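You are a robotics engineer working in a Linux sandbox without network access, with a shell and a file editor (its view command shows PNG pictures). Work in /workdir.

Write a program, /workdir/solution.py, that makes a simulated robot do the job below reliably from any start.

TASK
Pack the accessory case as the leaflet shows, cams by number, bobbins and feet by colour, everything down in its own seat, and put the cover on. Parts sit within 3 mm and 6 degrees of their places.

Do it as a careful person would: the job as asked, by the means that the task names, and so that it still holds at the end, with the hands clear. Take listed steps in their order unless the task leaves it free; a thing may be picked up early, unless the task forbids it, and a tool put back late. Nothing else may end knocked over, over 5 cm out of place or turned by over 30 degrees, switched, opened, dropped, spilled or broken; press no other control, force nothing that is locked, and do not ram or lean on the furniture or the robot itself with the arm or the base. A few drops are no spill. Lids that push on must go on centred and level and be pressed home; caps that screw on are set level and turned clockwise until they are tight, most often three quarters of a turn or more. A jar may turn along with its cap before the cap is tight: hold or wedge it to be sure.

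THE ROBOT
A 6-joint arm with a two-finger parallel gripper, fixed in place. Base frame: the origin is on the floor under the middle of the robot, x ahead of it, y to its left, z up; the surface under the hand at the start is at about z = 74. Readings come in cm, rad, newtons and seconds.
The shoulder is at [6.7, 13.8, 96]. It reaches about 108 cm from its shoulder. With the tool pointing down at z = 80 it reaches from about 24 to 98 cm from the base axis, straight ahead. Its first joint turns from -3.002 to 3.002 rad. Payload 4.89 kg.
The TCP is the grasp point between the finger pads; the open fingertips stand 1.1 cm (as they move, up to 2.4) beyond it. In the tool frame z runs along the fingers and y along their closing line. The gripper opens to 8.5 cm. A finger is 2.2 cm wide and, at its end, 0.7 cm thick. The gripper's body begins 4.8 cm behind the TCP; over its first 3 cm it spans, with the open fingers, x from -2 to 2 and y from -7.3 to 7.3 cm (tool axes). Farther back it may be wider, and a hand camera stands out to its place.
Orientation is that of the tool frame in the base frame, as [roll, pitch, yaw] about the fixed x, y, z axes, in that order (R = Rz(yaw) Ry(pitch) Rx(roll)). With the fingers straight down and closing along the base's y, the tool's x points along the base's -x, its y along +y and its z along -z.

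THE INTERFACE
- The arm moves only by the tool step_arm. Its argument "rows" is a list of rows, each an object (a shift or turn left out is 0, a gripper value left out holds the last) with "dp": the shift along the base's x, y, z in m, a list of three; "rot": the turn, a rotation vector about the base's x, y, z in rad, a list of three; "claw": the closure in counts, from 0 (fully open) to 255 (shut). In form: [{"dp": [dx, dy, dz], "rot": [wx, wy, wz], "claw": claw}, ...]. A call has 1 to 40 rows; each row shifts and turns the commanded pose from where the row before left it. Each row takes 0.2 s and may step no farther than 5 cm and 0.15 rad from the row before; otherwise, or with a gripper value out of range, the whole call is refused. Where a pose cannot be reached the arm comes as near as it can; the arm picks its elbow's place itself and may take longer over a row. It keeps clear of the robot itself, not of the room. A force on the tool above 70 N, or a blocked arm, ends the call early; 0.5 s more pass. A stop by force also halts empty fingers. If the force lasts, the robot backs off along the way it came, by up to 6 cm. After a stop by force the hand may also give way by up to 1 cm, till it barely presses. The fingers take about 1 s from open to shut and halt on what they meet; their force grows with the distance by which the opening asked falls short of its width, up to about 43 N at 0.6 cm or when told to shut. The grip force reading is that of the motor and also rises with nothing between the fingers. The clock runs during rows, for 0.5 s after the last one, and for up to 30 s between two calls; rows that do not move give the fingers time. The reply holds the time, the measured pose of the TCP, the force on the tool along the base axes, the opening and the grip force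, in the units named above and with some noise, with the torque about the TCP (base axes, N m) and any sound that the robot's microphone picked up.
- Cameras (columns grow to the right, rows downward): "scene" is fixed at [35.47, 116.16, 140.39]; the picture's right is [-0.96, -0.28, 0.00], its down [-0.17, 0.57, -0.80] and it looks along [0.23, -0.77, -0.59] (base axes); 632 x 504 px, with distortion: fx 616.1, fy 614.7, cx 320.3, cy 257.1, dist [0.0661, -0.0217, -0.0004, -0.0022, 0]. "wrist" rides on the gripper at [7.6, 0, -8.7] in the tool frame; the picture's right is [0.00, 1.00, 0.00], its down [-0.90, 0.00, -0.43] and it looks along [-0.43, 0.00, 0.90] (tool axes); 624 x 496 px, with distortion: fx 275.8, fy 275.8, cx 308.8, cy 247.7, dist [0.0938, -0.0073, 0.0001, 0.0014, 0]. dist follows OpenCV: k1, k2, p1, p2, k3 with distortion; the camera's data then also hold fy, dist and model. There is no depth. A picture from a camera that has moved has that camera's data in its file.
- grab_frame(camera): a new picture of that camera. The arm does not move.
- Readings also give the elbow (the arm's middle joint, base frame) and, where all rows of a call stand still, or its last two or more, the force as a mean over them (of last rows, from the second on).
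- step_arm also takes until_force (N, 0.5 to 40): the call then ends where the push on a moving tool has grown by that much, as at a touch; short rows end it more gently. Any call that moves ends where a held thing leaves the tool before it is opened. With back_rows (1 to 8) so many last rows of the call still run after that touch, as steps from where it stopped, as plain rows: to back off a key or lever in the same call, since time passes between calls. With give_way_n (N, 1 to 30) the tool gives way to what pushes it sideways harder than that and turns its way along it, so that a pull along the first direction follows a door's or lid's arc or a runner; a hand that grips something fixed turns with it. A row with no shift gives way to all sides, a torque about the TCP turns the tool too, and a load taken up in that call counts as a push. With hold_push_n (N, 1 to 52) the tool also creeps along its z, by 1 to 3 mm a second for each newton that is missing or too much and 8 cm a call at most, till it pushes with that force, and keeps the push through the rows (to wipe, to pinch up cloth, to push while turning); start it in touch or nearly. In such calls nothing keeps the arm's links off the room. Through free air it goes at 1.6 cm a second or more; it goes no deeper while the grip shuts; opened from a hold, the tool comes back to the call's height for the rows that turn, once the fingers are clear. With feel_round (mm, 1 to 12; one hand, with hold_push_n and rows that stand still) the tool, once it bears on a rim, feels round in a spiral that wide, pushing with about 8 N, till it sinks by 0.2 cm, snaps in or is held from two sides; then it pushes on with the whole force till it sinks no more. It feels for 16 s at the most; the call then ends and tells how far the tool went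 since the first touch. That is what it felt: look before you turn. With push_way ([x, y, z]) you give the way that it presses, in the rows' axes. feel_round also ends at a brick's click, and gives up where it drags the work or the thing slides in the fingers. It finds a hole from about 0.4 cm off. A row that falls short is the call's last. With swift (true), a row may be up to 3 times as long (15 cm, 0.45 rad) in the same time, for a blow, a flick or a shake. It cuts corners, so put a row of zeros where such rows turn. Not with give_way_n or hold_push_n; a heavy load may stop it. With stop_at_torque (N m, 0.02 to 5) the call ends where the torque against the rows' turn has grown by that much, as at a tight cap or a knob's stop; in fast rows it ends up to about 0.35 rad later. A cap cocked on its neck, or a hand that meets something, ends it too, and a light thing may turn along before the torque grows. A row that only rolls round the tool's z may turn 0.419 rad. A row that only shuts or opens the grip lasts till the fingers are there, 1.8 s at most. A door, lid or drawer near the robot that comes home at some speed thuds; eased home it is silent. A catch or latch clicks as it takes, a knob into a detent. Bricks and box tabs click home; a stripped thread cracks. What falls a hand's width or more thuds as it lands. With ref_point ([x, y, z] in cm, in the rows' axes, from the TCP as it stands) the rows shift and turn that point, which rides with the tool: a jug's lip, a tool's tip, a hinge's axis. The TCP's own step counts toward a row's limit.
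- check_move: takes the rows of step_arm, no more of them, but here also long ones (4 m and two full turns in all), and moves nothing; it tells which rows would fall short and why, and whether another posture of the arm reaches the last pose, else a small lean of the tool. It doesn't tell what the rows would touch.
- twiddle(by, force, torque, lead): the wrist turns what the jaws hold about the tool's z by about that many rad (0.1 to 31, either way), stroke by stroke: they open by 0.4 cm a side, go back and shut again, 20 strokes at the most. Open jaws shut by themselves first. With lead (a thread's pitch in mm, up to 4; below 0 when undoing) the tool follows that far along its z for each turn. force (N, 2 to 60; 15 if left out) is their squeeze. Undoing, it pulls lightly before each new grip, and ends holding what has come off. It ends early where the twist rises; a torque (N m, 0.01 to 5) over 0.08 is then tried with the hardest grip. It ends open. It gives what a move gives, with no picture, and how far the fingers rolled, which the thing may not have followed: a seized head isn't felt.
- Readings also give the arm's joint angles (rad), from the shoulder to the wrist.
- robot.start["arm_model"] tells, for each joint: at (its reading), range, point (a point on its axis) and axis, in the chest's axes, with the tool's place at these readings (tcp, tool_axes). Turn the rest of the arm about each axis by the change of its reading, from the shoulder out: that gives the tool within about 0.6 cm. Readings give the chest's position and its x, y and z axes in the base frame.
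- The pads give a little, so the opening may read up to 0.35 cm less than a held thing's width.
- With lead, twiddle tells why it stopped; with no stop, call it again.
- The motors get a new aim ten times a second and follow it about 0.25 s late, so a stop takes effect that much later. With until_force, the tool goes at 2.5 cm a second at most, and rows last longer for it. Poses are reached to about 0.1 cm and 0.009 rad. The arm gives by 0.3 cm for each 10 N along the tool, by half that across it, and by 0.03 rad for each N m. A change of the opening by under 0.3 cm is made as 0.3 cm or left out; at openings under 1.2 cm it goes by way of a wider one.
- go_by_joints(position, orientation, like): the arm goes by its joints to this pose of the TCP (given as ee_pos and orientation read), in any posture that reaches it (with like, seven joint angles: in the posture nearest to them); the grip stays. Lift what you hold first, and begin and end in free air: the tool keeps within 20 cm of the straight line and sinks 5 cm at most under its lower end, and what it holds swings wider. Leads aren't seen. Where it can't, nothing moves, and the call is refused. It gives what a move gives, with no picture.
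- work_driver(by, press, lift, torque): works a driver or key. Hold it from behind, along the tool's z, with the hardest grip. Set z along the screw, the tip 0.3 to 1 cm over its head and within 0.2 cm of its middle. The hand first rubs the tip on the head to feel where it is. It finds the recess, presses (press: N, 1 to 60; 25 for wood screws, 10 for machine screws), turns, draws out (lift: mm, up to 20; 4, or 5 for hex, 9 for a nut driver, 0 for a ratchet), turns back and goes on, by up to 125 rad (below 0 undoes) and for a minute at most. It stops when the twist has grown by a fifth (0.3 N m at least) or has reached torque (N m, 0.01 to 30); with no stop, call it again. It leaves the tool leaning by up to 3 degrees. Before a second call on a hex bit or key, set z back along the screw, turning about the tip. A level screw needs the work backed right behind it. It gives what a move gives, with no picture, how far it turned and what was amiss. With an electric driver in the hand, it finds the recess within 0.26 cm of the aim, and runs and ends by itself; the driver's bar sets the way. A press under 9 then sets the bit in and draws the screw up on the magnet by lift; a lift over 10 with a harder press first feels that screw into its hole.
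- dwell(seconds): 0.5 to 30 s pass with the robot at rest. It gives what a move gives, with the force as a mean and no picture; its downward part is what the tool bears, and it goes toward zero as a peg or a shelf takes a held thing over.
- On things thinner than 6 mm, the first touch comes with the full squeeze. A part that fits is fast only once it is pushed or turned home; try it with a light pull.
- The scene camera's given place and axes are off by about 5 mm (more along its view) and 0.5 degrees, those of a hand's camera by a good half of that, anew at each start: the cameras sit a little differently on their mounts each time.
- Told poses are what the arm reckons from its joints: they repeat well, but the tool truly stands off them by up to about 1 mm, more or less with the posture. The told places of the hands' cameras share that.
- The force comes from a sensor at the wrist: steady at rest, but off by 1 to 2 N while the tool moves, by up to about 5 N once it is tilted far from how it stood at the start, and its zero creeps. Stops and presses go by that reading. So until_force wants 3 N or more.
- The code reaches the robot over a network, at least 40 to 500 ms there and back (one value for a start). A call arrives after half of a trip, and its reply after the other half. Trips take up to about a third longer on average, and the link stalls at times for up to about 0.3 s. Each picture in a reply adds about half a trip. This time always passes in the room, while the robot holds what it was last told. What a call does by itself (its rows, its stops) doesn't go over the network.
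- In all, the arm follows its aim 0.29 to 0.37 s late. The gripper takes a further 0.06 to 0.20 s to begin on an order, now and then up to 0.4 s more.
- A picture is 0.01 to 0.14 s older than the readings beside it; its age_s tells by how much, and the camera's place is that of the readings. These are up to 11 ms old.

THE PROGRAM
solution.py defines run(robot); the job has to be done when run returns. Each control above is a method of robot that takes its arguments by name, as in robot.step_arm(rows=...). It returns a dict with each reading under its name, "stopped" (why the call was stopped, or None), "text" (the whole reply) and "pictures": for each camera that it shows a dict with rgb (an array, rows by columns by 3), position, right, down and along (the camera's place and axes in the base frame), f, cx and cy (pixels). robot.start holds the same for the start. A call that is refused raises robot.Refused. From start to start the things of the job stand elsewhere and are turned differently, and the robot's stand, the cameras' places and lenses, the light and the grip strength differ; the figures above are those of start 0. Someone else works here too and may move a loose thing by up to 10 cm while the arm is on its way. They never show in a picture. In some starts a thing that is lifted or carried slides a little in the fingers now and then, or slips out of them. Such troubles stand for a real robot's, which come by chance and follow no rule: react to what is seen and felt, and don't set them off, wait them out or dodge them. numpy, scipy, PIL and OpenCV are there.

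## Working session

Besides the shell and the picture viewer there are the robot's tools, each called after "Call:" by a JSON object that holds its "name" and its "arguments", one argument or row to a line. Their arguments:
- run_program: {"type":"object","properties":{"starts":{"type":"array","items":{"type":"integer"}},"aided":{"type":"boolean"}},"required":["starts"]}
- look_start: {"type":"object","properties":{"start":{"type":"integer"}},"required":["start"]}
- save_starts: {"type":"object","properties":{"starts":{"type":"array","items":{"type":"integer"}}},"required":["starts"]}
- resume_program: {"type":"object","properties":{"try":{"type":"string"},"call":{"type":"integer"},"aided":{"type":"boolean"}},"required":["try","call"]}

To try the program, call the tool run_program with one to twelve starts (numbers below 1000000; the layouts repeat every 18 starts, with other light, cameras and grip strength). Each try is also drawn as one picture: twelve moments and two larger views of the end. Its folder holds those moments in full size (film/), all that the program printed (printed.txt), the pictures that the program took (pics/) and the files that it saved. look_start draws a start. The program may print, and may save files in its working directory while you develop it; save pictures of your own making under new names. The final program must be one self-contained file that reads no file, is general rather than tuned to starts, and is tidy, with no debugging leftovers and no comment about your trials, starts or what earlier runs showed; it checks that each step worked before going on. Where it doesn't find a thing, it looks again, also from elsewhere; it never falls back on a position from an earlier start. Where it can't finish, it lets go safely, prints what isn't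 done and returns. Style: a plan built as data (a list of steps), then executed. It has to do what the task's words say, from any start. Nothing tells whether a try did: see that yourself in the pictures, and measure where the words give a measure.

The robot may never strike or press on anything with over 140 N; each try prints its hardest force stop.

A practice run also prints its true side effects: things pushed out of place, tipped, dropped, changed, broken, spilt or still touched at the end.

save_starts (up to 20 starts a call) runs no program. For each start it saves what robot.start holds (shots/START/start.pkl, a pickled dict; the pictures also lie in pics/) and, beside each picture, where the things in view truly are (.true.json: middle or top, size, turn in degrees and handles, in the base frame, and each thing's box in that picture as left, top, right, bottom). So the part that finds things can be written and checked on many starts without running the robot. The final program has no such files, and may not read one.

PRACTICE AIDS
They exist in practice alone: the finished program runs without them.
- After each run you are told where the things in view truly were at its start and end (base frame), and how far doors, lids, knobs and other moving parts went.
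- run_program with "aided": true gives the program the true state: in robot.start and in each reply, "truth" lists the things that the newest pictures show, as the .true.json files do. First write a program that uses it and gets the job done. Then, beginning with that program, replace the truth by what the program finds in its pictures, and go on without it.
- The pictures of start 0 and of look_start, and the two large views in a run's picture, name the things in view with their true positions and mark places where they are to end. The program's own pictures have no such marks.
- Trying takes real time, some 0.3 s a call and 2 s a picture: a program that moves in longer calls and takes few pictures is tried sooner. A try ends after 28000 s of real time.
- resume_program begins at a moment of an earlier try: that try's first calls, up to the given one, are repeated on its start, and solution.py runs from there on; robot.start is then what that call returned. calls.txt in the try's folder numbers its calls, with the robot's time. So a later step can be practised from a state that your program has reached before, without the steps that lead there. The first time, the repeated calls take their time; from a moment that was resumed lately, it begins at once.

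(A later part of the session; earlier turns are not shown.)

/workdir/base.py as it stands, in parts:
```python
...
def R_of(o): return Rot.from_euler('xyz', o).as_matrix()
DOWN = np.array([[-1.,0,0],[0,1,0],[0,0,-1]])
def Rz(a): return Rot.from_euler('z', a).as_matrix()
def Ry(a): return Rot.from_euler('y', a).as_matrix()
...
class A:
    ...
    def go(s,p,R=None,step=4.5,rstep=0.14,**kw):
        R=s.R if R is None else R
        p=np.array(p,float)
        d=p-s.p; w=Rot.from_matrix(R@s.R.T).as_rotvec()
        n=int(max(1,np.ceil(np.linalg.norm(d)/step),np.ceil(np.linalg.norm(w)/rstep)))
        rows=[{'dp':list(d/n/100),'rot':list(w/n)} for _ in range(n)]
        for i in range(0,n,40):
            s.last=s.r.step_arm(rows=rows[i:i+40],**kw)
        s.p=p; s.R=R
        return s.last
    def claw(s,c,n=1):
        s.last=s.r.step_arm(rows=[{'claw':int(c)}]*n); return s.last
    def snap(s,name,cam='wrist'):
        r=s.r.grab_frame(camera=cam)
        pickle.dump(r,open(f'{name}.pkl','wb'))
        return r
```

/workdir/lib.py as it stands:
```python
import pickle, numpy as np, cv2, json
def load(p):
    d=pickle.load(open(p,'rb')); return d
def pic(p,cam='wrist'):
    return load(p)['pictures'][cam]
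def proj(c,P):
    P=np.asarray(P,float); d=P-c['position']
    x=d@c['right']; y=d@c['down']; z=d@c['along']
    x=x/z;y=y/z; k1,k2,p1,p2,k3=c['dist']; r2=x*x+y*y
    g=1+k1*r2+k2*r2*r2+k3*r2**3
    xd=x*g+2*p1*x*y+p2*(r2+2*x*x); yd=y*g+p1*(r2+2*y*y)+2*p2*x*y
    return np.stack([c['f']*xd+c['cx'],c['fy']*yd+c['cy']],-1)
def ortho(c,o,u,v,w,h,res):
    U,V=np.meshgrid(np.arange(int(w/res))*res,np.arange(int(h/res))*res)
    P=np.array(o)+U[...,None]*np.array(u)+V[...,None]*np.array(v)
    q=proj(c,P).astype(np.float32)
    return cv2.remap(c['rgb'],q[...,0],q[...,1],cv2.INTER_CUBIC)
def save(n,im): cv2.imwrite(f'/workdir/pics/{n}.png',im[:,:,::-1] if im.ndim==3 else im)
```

View /workdir/pics/t.png

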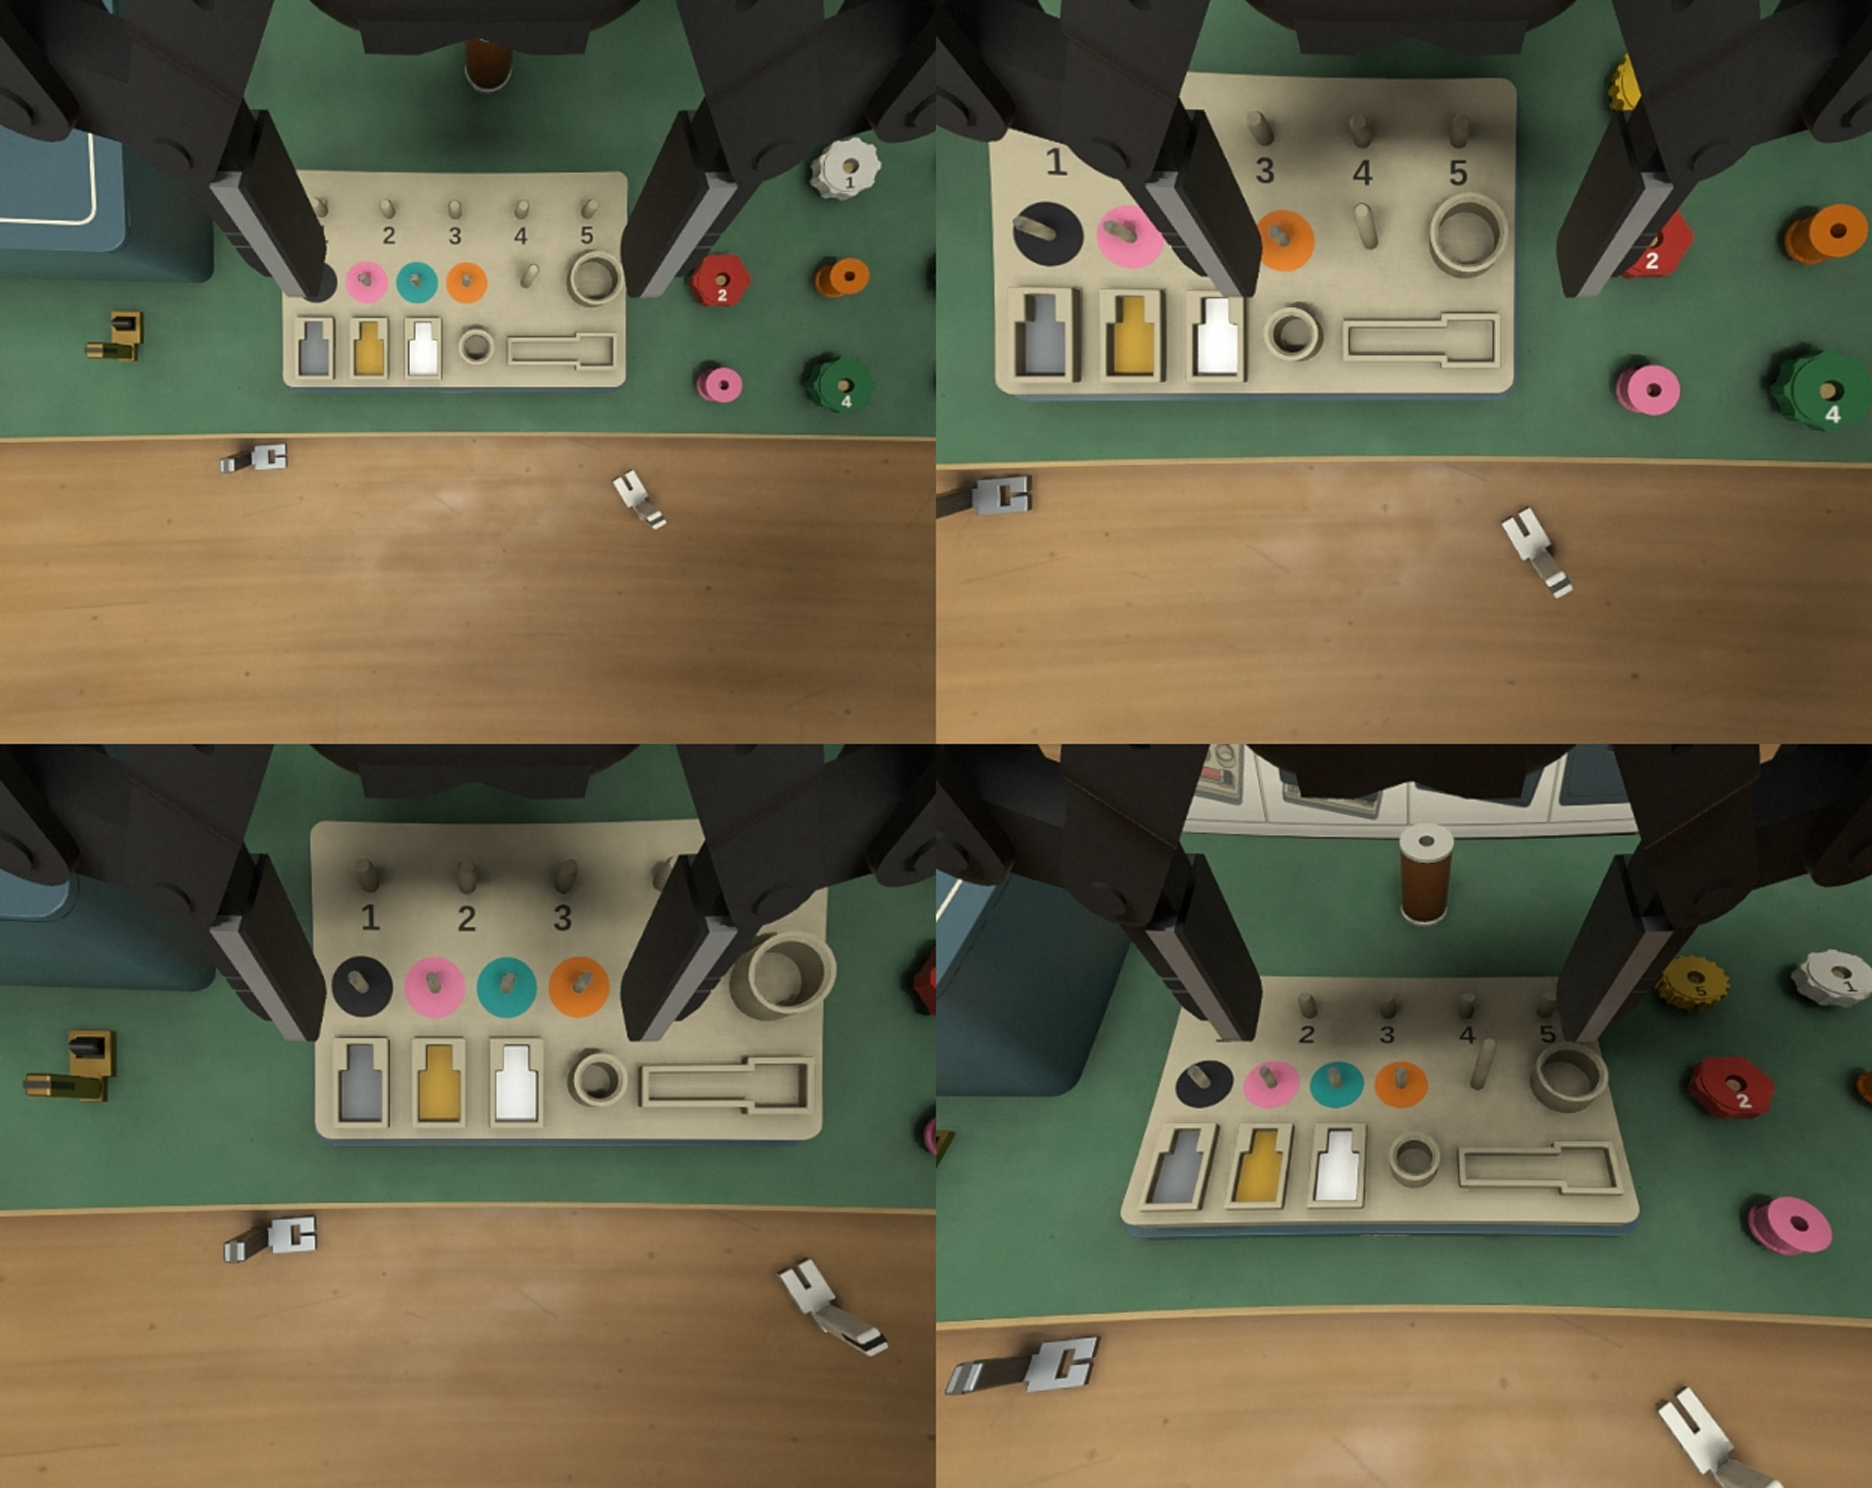

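```bash
cd /workdir; cat >> lib.py <<'EOF'
def rays(c,uv):
    uv=np.asarray(uv,float).reshape(-1,1,2)
    K=np.array([[c['f'],0,c['cx']],[0,c['fy'],c['cy']],[0,0,1]])
    n=cv2.undistortPointsIter(uv,K,np.array(c['dist']),None,None,(3,30,1e-9)).reshape(-1,2)
    d=n[:,:1]*c['right']+n[:,1:]*c['down']+c['along']
    return d/np.linalg.norm(d,axis=1,keepdims=True)
def tri(cs,uvs):
    A=np.zeros((3,3));b=np.zeros(3)
    for c,uv in zip(cs,uvs):
        d=rays(c,uv)[0];M=np.eye(3)-np.outer(d,d);A+=M;b+=M@c['position']
    P=np.linalg.solve(A,b)
    return P,max(np.linalg.norm(proj(c,P)-uv) for c,uv in zip(cs,uvs))
EOF
python3 -c "
from lib import *
a=pic('runs/003_start0/l1.pkl');b=pic('runs/003_start0/l3.pkl')
s=cv2.SIFT_create();ka,da=s.detectAndCompute(a['rgb'],None);kb,db=s.detectAndCompute(b['rgb'],None)
P=[]
for m,n in cv2.BFMatcher().knnMatch(da,db,k=2):
    if m.distance<.7*n.distance:
        p,e=tri([a,b],[ka[m.queryIdx].pt,kb[m.trainIdx].pt]) if np.hypot(*np.subtract(ka[m.queryIdx].pt,kb[m.trainIdx].pt))>20 else (0,9)
        if e<1: P.append(p)
P=np.array(P);P=P[(P[:,0]>85)&(P[:,0]<110)];print(len(P),P.min(0),P.max(0))
A=np.c_[P[:,2]-74,np.ones(len(P))];print(np.linalg.lstsq(A,P[:,0],rcond=None)[0])
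"
```

```text
144 [87.33483187 19.24921798 76.23383424] [100.60133605  59.20180668  99.51605628]
[ 0.57613065 85.88988458]
```

```bash
cd /workdir; cat >> base.py <<'EOF'
    def look(s,T,dist,az,pitch,name,via=None):
        """camera axis through T; az = heading of the view, pitch = angle of the view from straight down"""
        R=Rz(az)@Ry(-(pitch-0.4449))@DOWN
        along=R@np.array([-0.43,0,0.9027])
        p=np.array(T)-along*dist-R@np.array([7.6,0,-8.7])
        if via is not None:
            s.go([s.p[0],s.p[1],via]); s.go([p[0],p[1],via],R)
        r=s.go(p,R)
        if r['stopped'] or np.linalg.norm(r['ee_pos']-p)>0.3: print(name,r['stopped'],r['ee_pos'],p)
        return s.snap(name)
EOF
cat base.py > solution.py; cat >> solution.py <<'EOF'

def run(robot):
    a=A(robot)
    a.go([60,30,100],DOWN)
    k=0
    for z,ys in [(93,(53,44,34,25)),(86,(25,34,44,53)),(80,(50,42,34,25))]:
        for y in ys:
            a.look([85.9+.576*(z-74),y,z],14.0 if z>82 else 14.5,0,np.radians(60 if z>82 else 45),f'l{k}');k+=1
    a.go([62,38,95],DOWN)
    k=0
    for az in (0,-1.57,1.57,2.5):
        for T,pitch in [((62,38,76),0.44),((62,38,76),0.0),((62,34,76),0.8),((62,43,76),0.8)]:
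            a.look(T,17 if pitch>.5 else 16,az,pitch,f'c{k}',via=92 if k%4==0 else None);k+=1
    k=0
    for nm,T in [('glide',(50.4,26.9,75)),('zig',(53.1,52.1,75)),('roll',(61,59.5,76))]:
        for az,pitch in [(0,0),(0,.9),(1.57,.9),(-1.57,.9),(-0.8,.9),(0.8,.9)]:
            if nm=='roll' and az>0: pitch=.6
            a.look(T,15.5,az,pitch,f'{nm}{k%6}',via=92);k+=1
EOF
```

```text
(no output)
```

Call:
{"name": "run_program", "arguments": {
  "starts": [0],
  "aided": true
}}

```text
start 0: the program ran to its end; ended at 221 s after 138 calls; force stops 0; side effects: none; picture: runs/004_start0/film.png
truly, at the start (base frame, cm): stitch cam middle [71.0, 15.5, 76.2], turned -90.0 degrees; stitch cam middle [64.5, 22.5, 76.2], turned -90.0 degrees; stitch cam middle [64.5, 8.5, 76.2], turned -90.0 degrees; stitch cam middle [58.0, 15.5, 76.2], turned -90.0 degrees; stitch cam middle [71.0, 22.5, 76.2], turned -90.0 degrees; wound bobbin middle [58.0, 8.5, 76.2], turned -90.0 degrees; wound bobbin middle [58.0, 22.5, 76.2], turned -90.0 degrees; wound bobbin middle [71.0, 8.5, 76.2], turned -90.0 degrees; wound bobbin middle [64.5, 15.5, 76.2], turned -90.0 degrees; zigzag foot middle [53.1, 52.1, 75.2], turned 3.0 degrees; roller foot middle [61.0, 59.5, 76.4], turned 90.0 degrees; glide foot middle [50.4, 26.9, 75.2], turned 120.0 degrees; waxed thread reel middle [78.3, 36.9, 77.3], turned 149.0 degrees; oiler middle [82.1, 12.0, 77.8], turned 130.0 degrees; needle tube middle [83.7, 2.8, 77.7], turned 132.0 degrees; race brush middle [59.5, 73.5, 75.9], turned 0.0 degrees
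truly, at the end (base frame, cm): stitch cam middle [58.0, 15.5, 76.2], turned -90.0 degrees; wound bobbin middle [58.0, 22.5, 76.2], turned -90.0 degrees; zigzag foot middle [53.1, 52.1, 75.2], turned 3.0 degrees; roller foot middle [60.4, 66.6, 76.4], turned 80.0 degrees; glide foot middle [50.4, 26.9, 75.2], turned 120.0 degrees; waxed thread reel middle [78.3, 36.9, 77.3], turned 149.0 degrees; oiler middle [82.1, 12.0, 77.8], turned 130.0 degrees; needle tube middle [83.7, 2.8, 77.7], turned 132.0 degrees; race brush middle [59.5, 73.5, 75.9], turned 0.0 degrees; accessory case cover middle [71.5, 65.5, 80.0], turned -90.0 degrees; accessory case base middle [64.5, 39.0, 77.7], turned -90.0 degrees; accessory case board middle [70.0, 39.0, 75.2], turned -90.0 degrees; red t-shirt middle [66.5, 92.6, 77.6], its own corners (two of the hem, then the upper outer ends) [[59.5, 92.3, 74.5], [65.6, 92.4, 74.6], [69.5, 82.9, 74.5], [60.8, 100.6, 74.9]], the middle of its top edge [75.0, 92.7, 74.7], 19% lying open; cream mending basket middle [66.0, 92.4, 77.0], turned -90.0 degrees; accessory case leaflet middle [96.0, 38.0, 87.3], turned -90.0 degrees
 None [85.7, 31.88, 84.79] [89.17684715 34.         84.59301284]
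l11 None [85.71, 22.81, 84.77] [89.17684715 25.         84.59301284]
c0 None [59.37, 35.74, 81.9] [62.74813292 38.         81.73960307]
c1 None [61.62, 35.67, 81.05] [65.12159797 38.         80.87425608]
c2 None [56.54, 31.73, 82.49] [59.96123345 34.         82.33210216]
c3 None [56.53, 40.76, 82.46] [59.96123345 43.         82.33210216]
c4 None [58.64, 34.97, 81.87] [62.00059576 37.25186731 81.73960307]
c5 None [58.53, 32.57, 81.07] [62.00248581 34.87840302 80.87425608]
c6 None [58.59, 33.74, 82.46] [61.99837648 36.0387659  82.33210216]
c7 None [58.52, 42.79, 82.42] [61.99837648 45.0387659  82.33210216]
c8 None [58.59, 36.53, 81.82] [62.00059576 38.74813269 81.73960307]
c9 None [58.56, 38.91, 80.99] [62.00248581 41.12159698 80.87425608]
c10 None [58.54, 29.67, 82.44] [61.99837648 31.9612341  82.33210216]
c11 None [58.53, 38.72, 82.38] [61.99837648 40.9612341  82.33210216]
c12 None [58.01, 36.25, 81.74] [61.40063808 38.44773671 81.73960307]
c13 None [56.06, 37.69, 80.99] [59.49915172 39.86818943 80.87425608]
c14 None [60.22, 30.5, 82.35] [63.6333448  32.77985501 82.33210216]
c15 None [60.2, 39.65, 82.33] [63.6333448  41.77985501 82.33210216]
glide0 None [50.18, 24.74, 79.32] [53.52142209 26.9        79.3743143 ]
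glide1 None [45.55, 24.73, 80.15] [48.91378899 26.9        80.16421129]
glide2 None [46.88, 23.32, 80.13] [50.39881649 25.41378946 80.16421129]
glide3 None [46.99, 26.28, 80.2] [50.39881649 28.38621054 80.16421129]
glide4 None [45.94, 25.89, 80.15] [49.36454682 27.96614252 80.16421129]
glide5 None [45.94, 23.72, 80.13] [49.36454682 25.83385748 80.16421129]
zig0 None [52.79, 50.07, 79.37] [56.22142209 52.1        79.3743143 ]
zig1 None [48.17, 50.06, 80.21] [51.61378899 52.1        80.16421129]
zig2 None [49.53, 48.56, 80.19] [53.09881649 50.61378946 80.16421129]
zig3 None [49.65, 51.53, 80.12] [53.09881649 53.58621054 80.16421129]
zig4 None [48.61, 51.17, 80.17] [52.06454682 53.16614252 80.16421129]
zig5 None [48.57, 48.97, 80.17] [52.06454682 51.03385748 80.16421129]
roll0 None [60.64, 57.38, 80.41] [64.12142209 59.5        80.3743143 ]
roll1 None [56.05, 57.46, 81.14] [59.51378899 59.5        81.16421129]
roll2 None [57.5, 57.56, 81.38] [61.00008465 59.60629714 81.37276487]
roll3 None [57.47, 58.96, 81.15] [60.99881649 60.98621054 81.16421129]
roll4 None [56.46, 58.56, 81.19] [59.96454682 60.56614252 81.16421129]
roll5 None [57.55, 57.61, 81.4] [61.07405796 59.57625293 81.37276487]
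```

```bash
cd /workdir; python3 -c "
from lib import *
res=0.022
u=np.array([0,-1,0.]);v=np.array([-.5,0,-.866]);o=np.array([85.9+.576*26,60,100])
acc=None
for k in range(12):
    c=pic(f'runs/004_start0/l{k}.pkl')
    U,V=np.meshgrid(np.arange(int(43/res))*res,np.arange(int(30/res))*res)
    P=o+U[...,None]*u+V[...,None]*v
    q=proj(c,P).astype(np.float32)
    im=cv2.remap(c['rgb'],q[...,0],q[...,1],cv2.INTER_CUBIC)
    dep=(P-c['position'])@c['along']
    ok=(q[...,0]>3)&(q[...,0]<620)&(q[...,1]>3)&(q[...,1]<490)&(dep>0)&((q[...,1]<285)|((abs(q[...,0]-309)<85)&(q[...,1]<440)))
    sc=np.where(ok,-np.linalg.norm(P-c['position'],axis=-1),-1e9)
    if acc is None: acc=im.copy();best=sc
    else:
        m=sc>best;acc[m]=im[m];best=np.maximum(best,sc)
acc=np.clip(acc*1.4,0,255).astype(np.uint8)
save('leaflet',acc)
"
```

```text
(no output)
```

View /workdir/pics/leaflet.png

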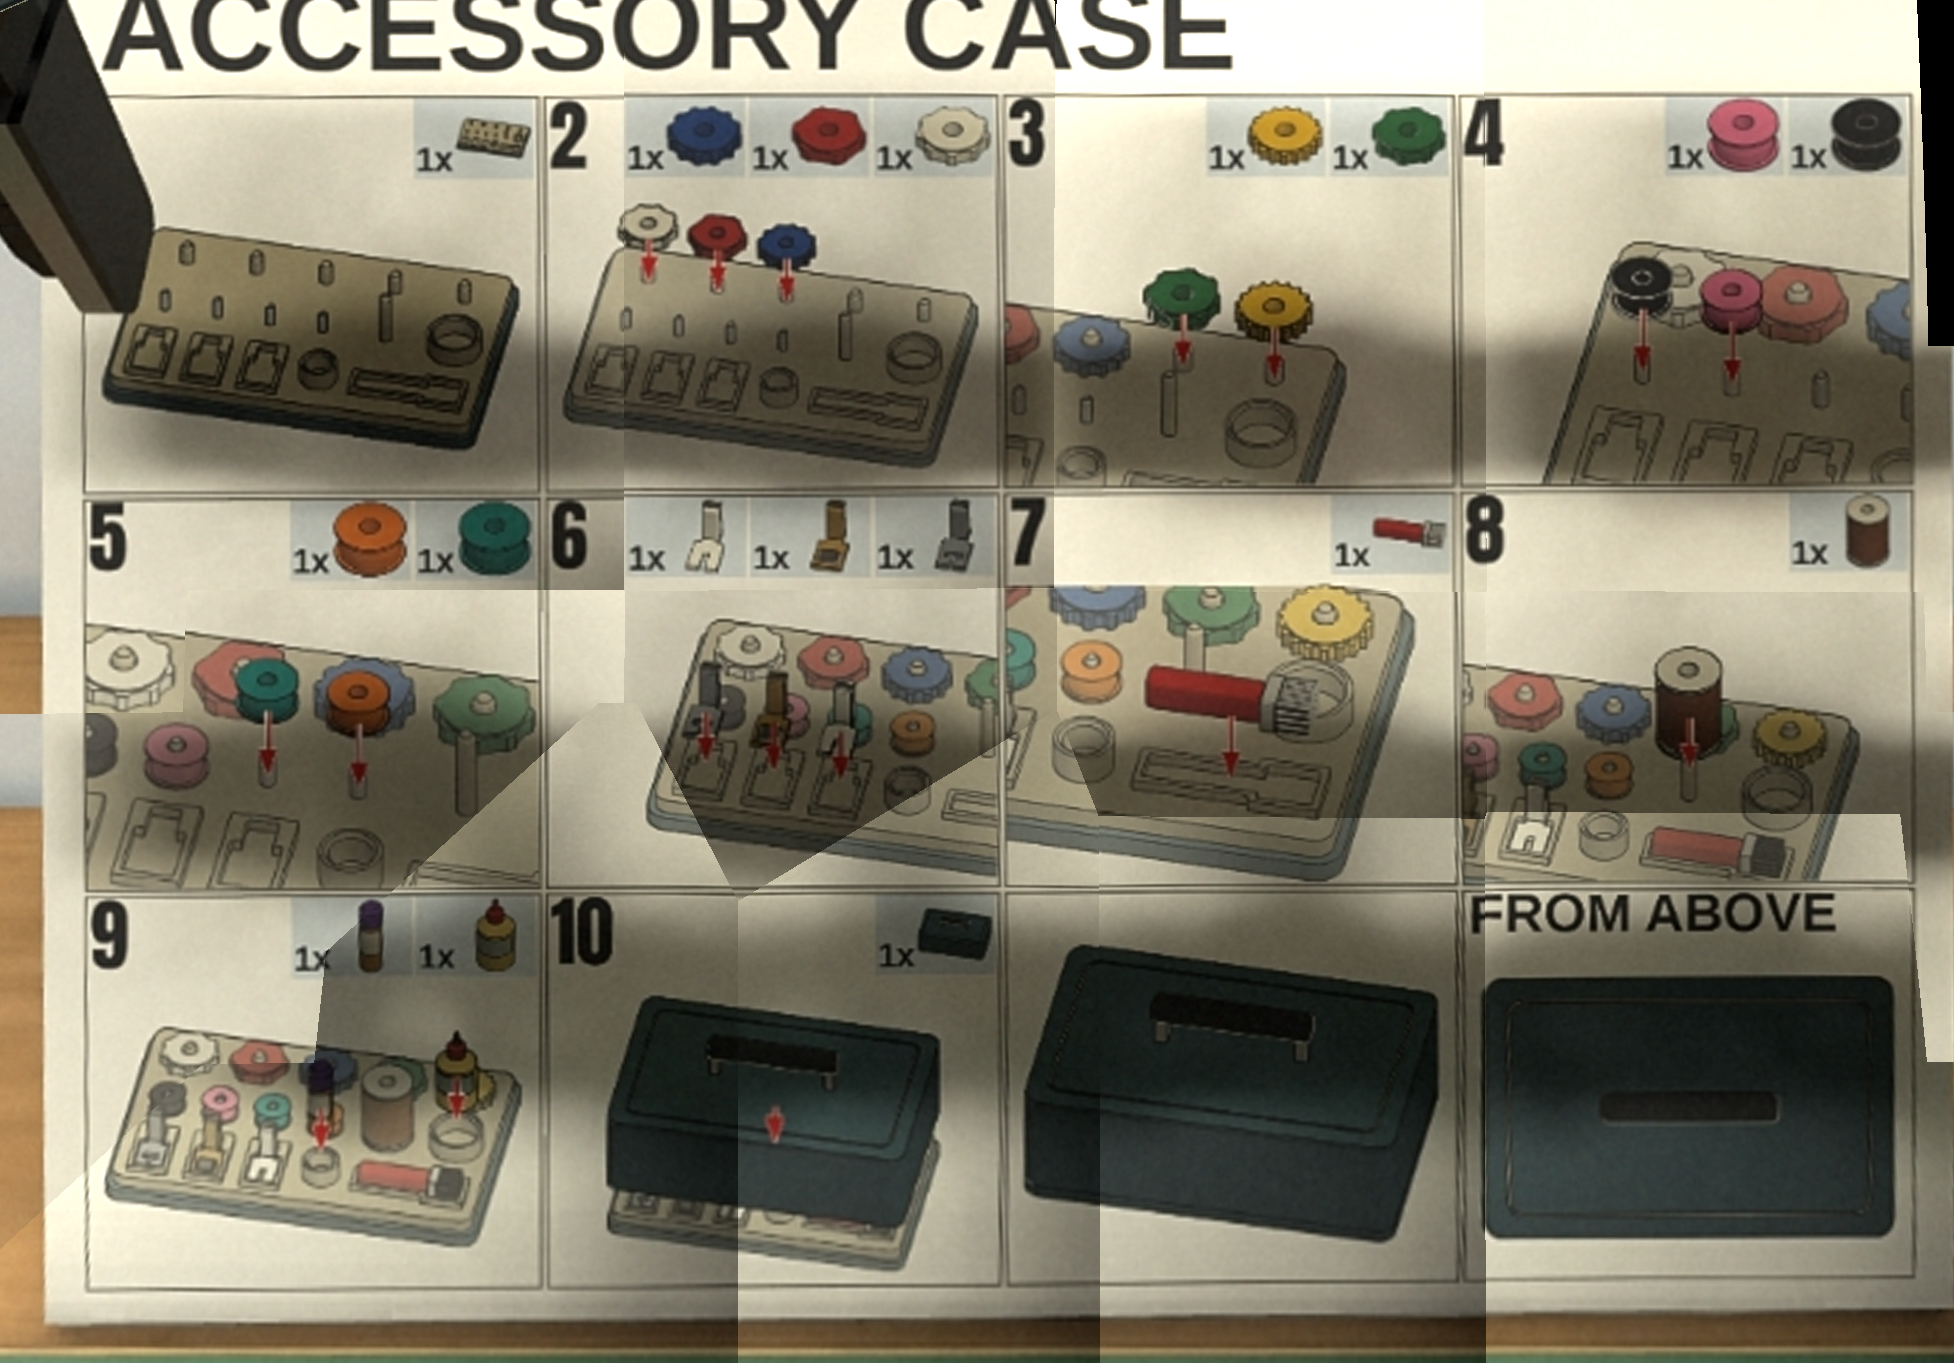

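```bash
cd /workdir; python3 -c "
from lib import *
ims=[]
for nm,T in [('glide',(50.4,26.9,75.2)),('zig',(53.1,52.1,75.2)),('roll',(61,59.5,76.4))]:
    row=[]
    for k in range(6):
        c=pic(f'runs/004_start0/{nm}{k}.pkl'); u,v=proj(c,T).astype(int)
        im=cv2.getRectSubPix(c['rgb'],(104,104),(float(u),float(v)))
        row.append(cv2.resize(cv2.rotate(im,cv2.ROTATE_180),None,fx=3,fy=3,interpolation=cv2.INTER_CUBIC))
    ims.append(np.hstack(row))
save('t',np.vstack(ims))
ims=[cv2.rotate(pic(f'runs/004_start0/c{k}.pkl')['rgb'],cv2.ROTATE_180)[150:] for k in (0,2,3,6,7,10,11,14,15)]
save('t2',np.vstack([np.hstack(ims[i:i+3]) for i in (0,3,6)]))
"
```

```text
(no output)
```

View /workdir/pics/t.png

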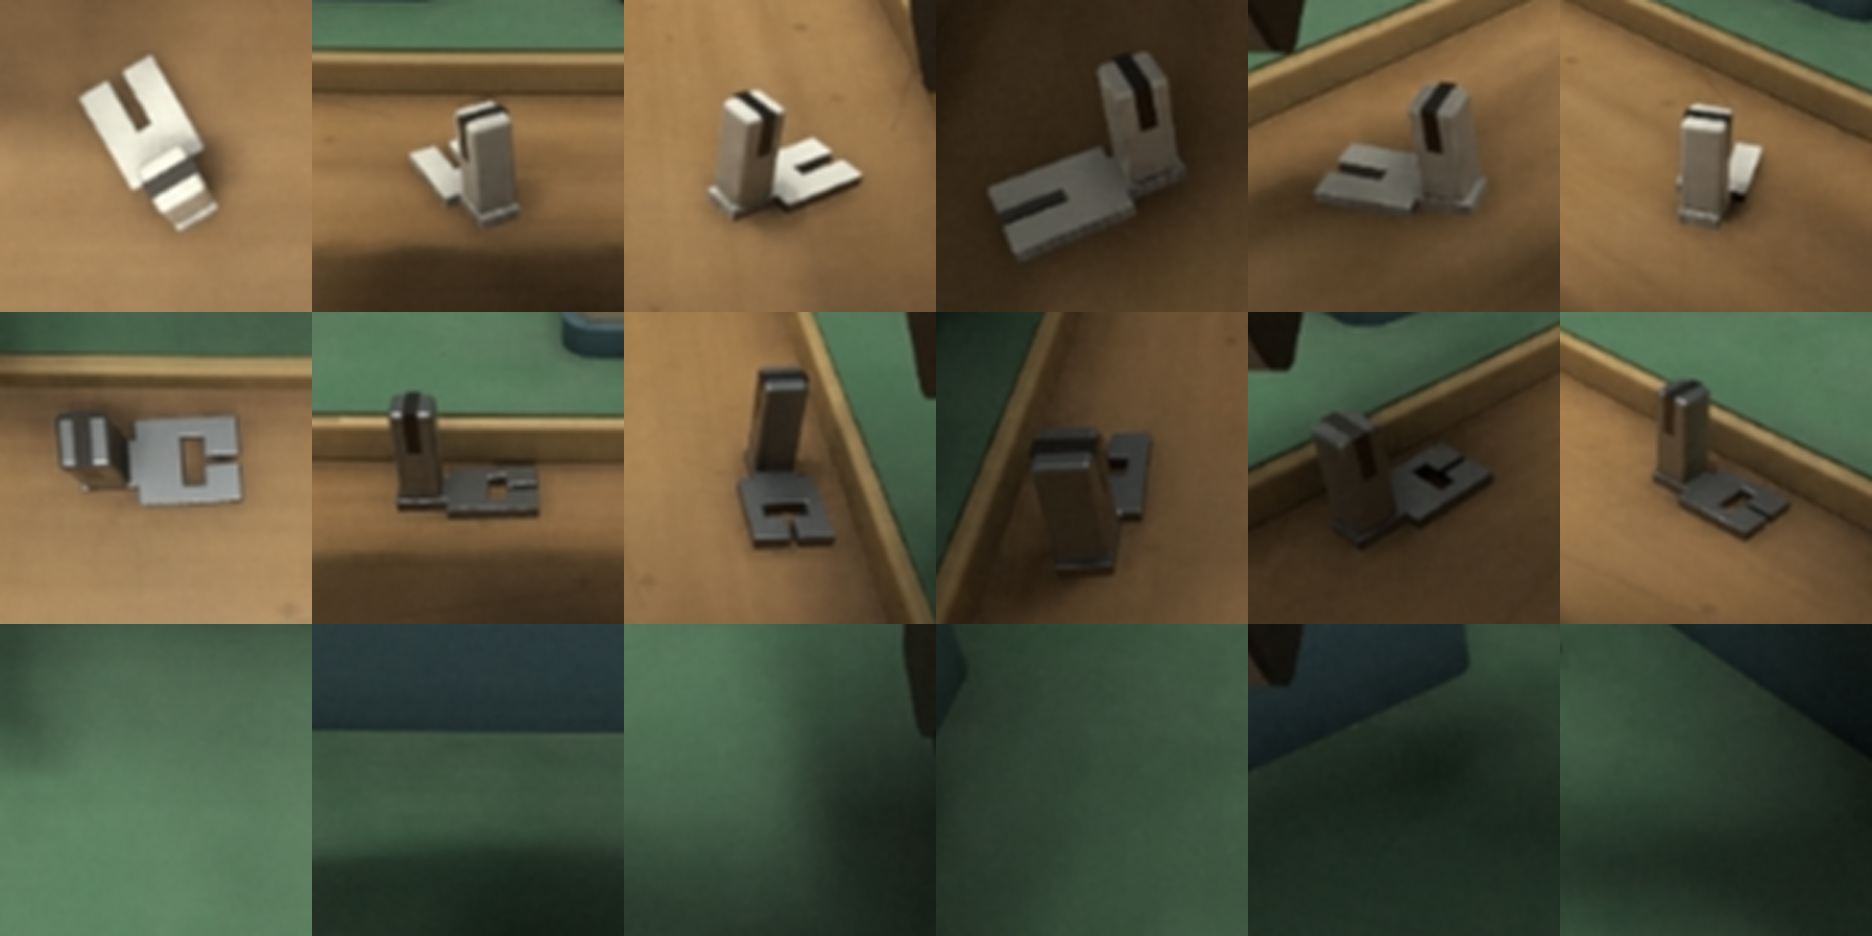

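View /workdir/pics/t2.png

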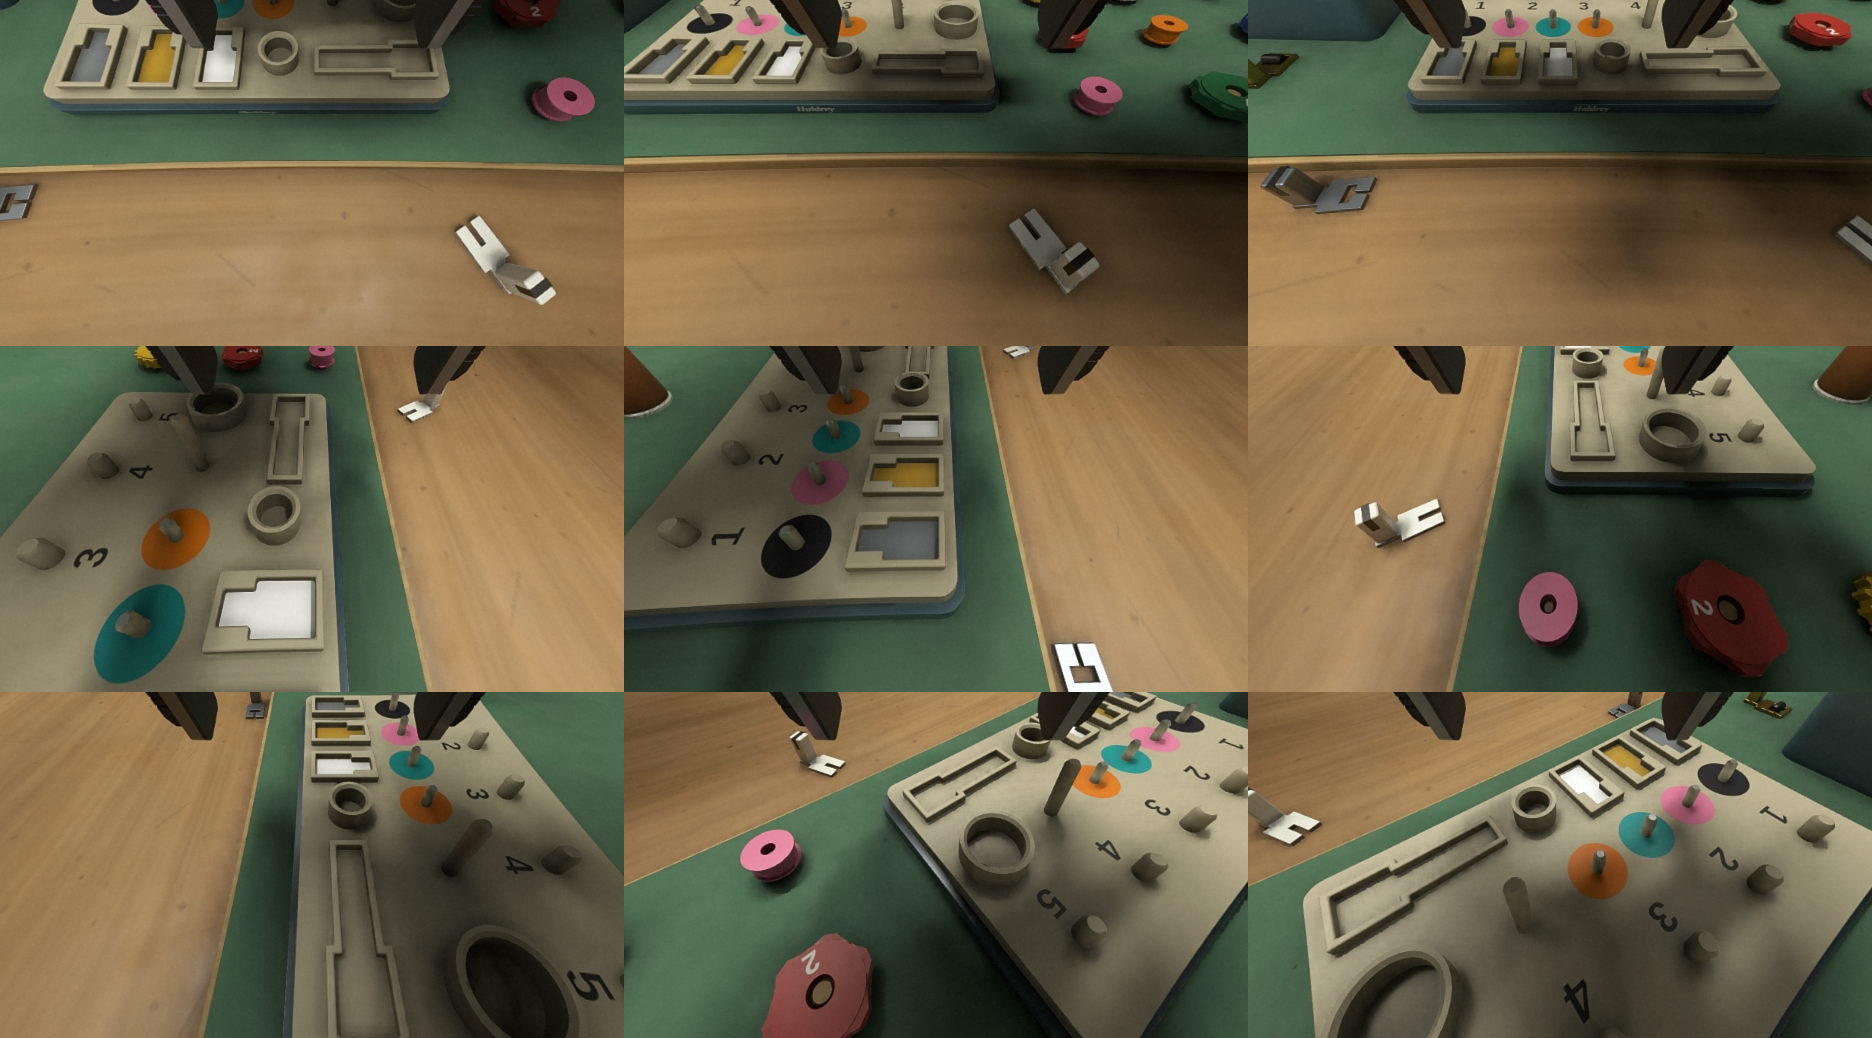

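```bash
cd /workdir; python3 - <<'EOF'
s=open('base.py').read()
s=s.replace("""        s.p=p; s.R=R
        return""","""        s.p=p; s.R=R
        if s.last['stopped'] or np.linalg.norm(s.last['ee_pos']-p)>0.5:
            s.p=np.array(s.last['ee_pos']); s.R=R_of(s.last['orientation'])
        return""")
open('base.py','w').write(s)
EOF
cat base.py > solution.py; cat >> solution.py <<'EOF'

def run(robot):
    a=A(robot)
    a.go([60,30,100],DOWN)
    k=0
    for az in (0,-1.57,1.57,2.6):
        for T,pitch,d in [((66,39,76.4),0.44,19),((67,39,76.4),0.0,17),((64.5,35,76.4),0.85,17),((64.5,43,76.4),0.85,17)]:
            if az!=0: T=(64.5,T[1],T[2])
            a.look(T,d,az,pitch,f'c{k}',via=92 if k%4==0 else None);k+=1
    a.look((59,39,76),15,0,1.2,'c16',via=92)
    a.look((59,30,76),15,0,1.2,'c17')
    a.look((59,48,76),15,0,1.2,'c18')
    for nm,T,vs in [('cams',(64.5,15.5,76.4),[(0,0,18),(0,.44,18),(0,.9,17),(1.57,.9,17),(-1.57,.44,17)]),
                    ('lowc',(58,19,76.4),[(0,0,14.5),(0,.6,14),(0,1.2,14)]),
                    ('oil',(82.1,12,78),[(0,.3,16),(0,1.0,15),(0.8,1.1,15),(-1.2,1.0,15)]),
                    ('tube',(83.7,2.8,78),[(0,.3,16),(0,1.0,15),(0.8,1.1,15),(-1.2,1.0,15)]),
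                    ('reel',(78.3,36.9,77.5),[(0,.3,16),(0,1.0,15),(0.8,1.1,15),(-.8,1.0,15)]),
                    ('cover',(71.5,65.5,82),[(0.3,.44,24),(0.3,.9,20),(1.2,.8,22),(0,1.2,19),(-0.6,.8,22)])]:
        for k,(az,pitch,d) in enumerate(vs):
            a.look(T,d,az,pitch,f'{nm}{k}',via=95 if k==0 or nm=='cover' else 88)
    for nm in ('race brush','roller foot'):
        r=a.look((58,62,76),25,0,.2,'x',via=95)
        T=[t['centre'] for t in r['truth'] if t['name']==nm][0]
        for k,(az,pitch,d) in enumerate([(0,0,16),(0,.5,16),(0,1.1,16),(0.8,.9,17),(-.8,.9,17),(1.57,.5,17),(-1.57,.5,17)]):
            a.look(T,d,az,pitch,f'{nm[:4]}{k}',via=92)
    a.go([a.p[0],a.p[1],95]); a.go([42,10,90],DOWN); a.go([42,10,80])
    for c in (0,50,100,150,175,200,225,255):
        r=a.claw(c,2); a.go([42,10,77.3]); a.snap(f'f{c}')
        r=a.go([42,10,74],step=0.15,until_force=3); 
        r2=robot.dwell(seconds=0.5)
        print(c,r['finger_gap'],r['ee_pos'],r['contact_force'],r['stopped'],r2['ee_pos'],r2['contact_force'],r2['gripper_force'])
        a.go([42,10,78])
    print(r['text'])
EOF
```

```text
(no output)
```

Call:
{"name": "run_program", "arguments": {
  "starts": [0],
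  "aided": true
}}

```text
start 0: the program ran to its end; ended at 419 s after 264 calls; force stops 0; side effects: none; picture: runs/005_start0/film.png
truly, at the start (base frame, cm): stitch cam middle [71.0, 15.5, 76.2], turned -90.0 degrees; stitch cam middle [64.5, 22.5, 76.2], turned -90.0 degrees; stitch cam middle [64.5, 8.5, 76.2], turned -90.0 degrees; stitch cam middle [58.0, 15.5, 76.2], turned -90.0 degrees; stitch cam middle [71.0, 22.5, 76.2], turned -90.0 degrees; wound bobbin middle [58.0, 8.5, 76.2], turned -90.0 degrees; wound bobbin middle [58.0, 22.5, 76.2], turned -90.0 degrees; wound bobbin middle [71.0, 8.5, 76.2], turned -90.0 degrees; wound bobbin middle [64.5, 15.5, 76.2], turned -90.0 degrees; zigzag foot middle [53.1, 52.1, 75.2], turned 3.0 degrees; roller foot middle [61.0, 59.5, 76.4], turned 90.0 degrees; glide foot middle [50.4, 26.9, 75.2], turned 120.0 degrees; waxed thread reel middle [78.3, 36.9, 77.3], turned 149.0 degrees; oiler middle [82.1, 12.0, 77.8], turned 130.0 degrees; needle tube middle [83.7, 2.8, 77.7], turned 132.0 degrees; race brush middle [59.5, 73.5, 75.9], turned 0.0 degrees
truly, at the end (base frame, cm): stitch cam middle [71.0, 15.5, 76.2], turned -90.0 degrees; stitch cam middle [64.5, 22.5, 76.2], turned -90.0 degrees; stitch cam middle [64.5, 8.5, 76.2], turned -90.0 degrees; stitch cam middle [58.0, 15.5, 76.2], turned -90.0 degrees; stitch cam middle [71.0, 22.5, 76.2], turned -90.0 degrees; wound bobbin middle [58.0, 8.5, 76.2], turned -90.0 degrees; wound bobbin middle [58.0, 22.5, 76.2], turned -90.0 degrees; wound bobbin middle [71.0, 8.5, 76.2], turned -90.0 degrees; wound bobbin middle [64.5, 15.5, 76.2], turned -90.0 degrees; zigzag foot middle [53.1, 52.1, 75.2], turned 3.0 degrees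; roller foot middle [61.0, 59.5, 76.4], turned 90.0 degrees; glide foot middle [50.4, 26.9, 75.2], turned 120.0 degrees; waxed thread reel middle [78.3, 36.9, 77.3], turned 149.0 degrees; oiler middle [82.1, 12.0, 77.8], turned 130.0 degrees; needle tube middle [83.7, 2.8, 77.7], turned 132.0 degrees; race brush middle [59.5, 73.5, 75.9], turned 0.0 degrees
81.27425608]
0 8.53 [42.0, 10.08, 75.08] [-1.1, 0.1, 0.8] stopped in row 17: the force on the tool changed by as much as was asked; the commanded pose now lies on the row's line, as far along as the tool got [42.0, 10.08, 75.08] [-0.7, 0.0, 0.4] 0.5
50 6.85 [41.99, 9.97, 75.7] [-1.1, -0.1, 1.1] stopped in row 13: the force on the tool changed by as much as was asked; the commanded pose now lies on the row's line, as far along as the tool got [42.0, 9.97, 75.7] [-1.0, -0.3, 0.6] 0.3
100 5.25 [42.04, 10.05, 76.08] [-0.9, 0.1, 1.4] stopped in row 10: the force on the tool changed by as much as was asked; the commanded pose now lies on the row's line, as far along as the tool got [42.04, 10.05, 76.08] [-1.0, 0.2, 1.2] 0.0
150 3.53 [41.94, 10.01, 76.3] [-0.3, 0.2, 1.1] stopped in row 9: the force on the tool changed by as much as was asked; the commanded pose now lies on the row's line, as far along as the tool got [41.94, 10.01, 76.3] [-0.3, 0.1, 0.7] 0.0
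175 2.65 [42.0, 10.0, 76.39] [-1.0, 0.4, 0.6] stopped in row 8: the force on the tool changed by as much as was asked; the commanded pose now lies on the row's line, as far along as the tool got [42.01, 10.0, 76.39] [-1.0, -0.1, 0.4] 0.1
200 1.85 [42.0, 9.98, 76.43] [-1.0, -0.1, 0.7] stopped in row 8: the force on the tool changed by as much as was asked; the commanded pose now lies on the row's line, as far along as the tool got [42.01, 9.98, 76.43] [-0.6, -0.2, 0.6] 0.0
225 1.05 [41.99, 10.0, 76.43] [-0.7, -0.1, 0.4] stopped in row 8: the force on the tool changed by as much as was asked; the commanded pose now lies on the row's line, as far along as the tool got [42.0, 10.0, 76.43] [-0.7, -0.2, 0.3] 0.0
255 0.0 [42.05, 10.0, 76.39] [-0.7, 0.2, 0.9] stopped in row 8: the force on the tool changed by as much as was asked; the commanded pose now lies on the row's line, as far along as the tool got [42.05, 10.0, 76.39] [-0.9, 0.3, 0.5] 31.6
time: 415.8
ee_pos: [42.05, 10.0, 76.39]
orientation: [3.14, -0.001, 3.138]
contact_force: [-0.7, 0.2, 0.9]
wrist_torque: [-0.04, -0.09, 0.01]
finger_gap: 0.0
gripper_force: 31.5
joint angles: [-0.096, 0.255, 0.0, 2.515, 2.766, 1.571, -0.094]
elbow: [16.7, -0.31, 137.11]
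joints allow a turn about the tool's z of: [3.142, -2.967]
chest position: [-0.0, 0.03, 96.01]
chest axes: [[1.0, 0.0, 0.0], [0.0, 1.0, 0.0], [0.0, 0.0, 1.0]]
stopped in row 8: the force on the tool changed by as much as was asked; the commanded pose now lies on the row's line, as far along as the tool got
```

```bash
cd /workdir; python3 -c "
from lib import *
c=pic('runs/005_start0/c1.pkl')
res=0.0125
im=ortho(c,(71.5,50,76.4),(0,-1,0),(-1,0,0),22,14,res)
im=np.clip(im*1.2,0,255).astype(np.uint8)
for i in range(23):
    cv2.line(im,(int(i/res),0),(int(i/res),14),(255,0,0),1);cv2.putText(im,str(i-11),(int(i/res)+2,26),0,.5,(255,255,0),1)
for i in range(15):
    cv2.line(im,(0,int(i/res)),(14,int(i/res)),(255,0,0),1);cv2.putText(im,str(7-i),(16,int(i/res)+4),0,.5,(255,255,0),1)
save('t',im);print(c['position'])
ims=[cv2.rotate(pic(f'runs/005_start0/{k}.pkl')['rgb'],cv2.ROTATE_180)[100:380] for k in ('c16','c17','c18','c6','c11','c14')]
save('t2',cv2.resize(np.vstack([np.hstack(ims[i:i+2]) for i in (0,2,4)]),None,fx=1.5,fy=1.5,interpolation=cv2.INTER_CUBIC))
"
```

```text
[66.99 39.05 93.45]
```

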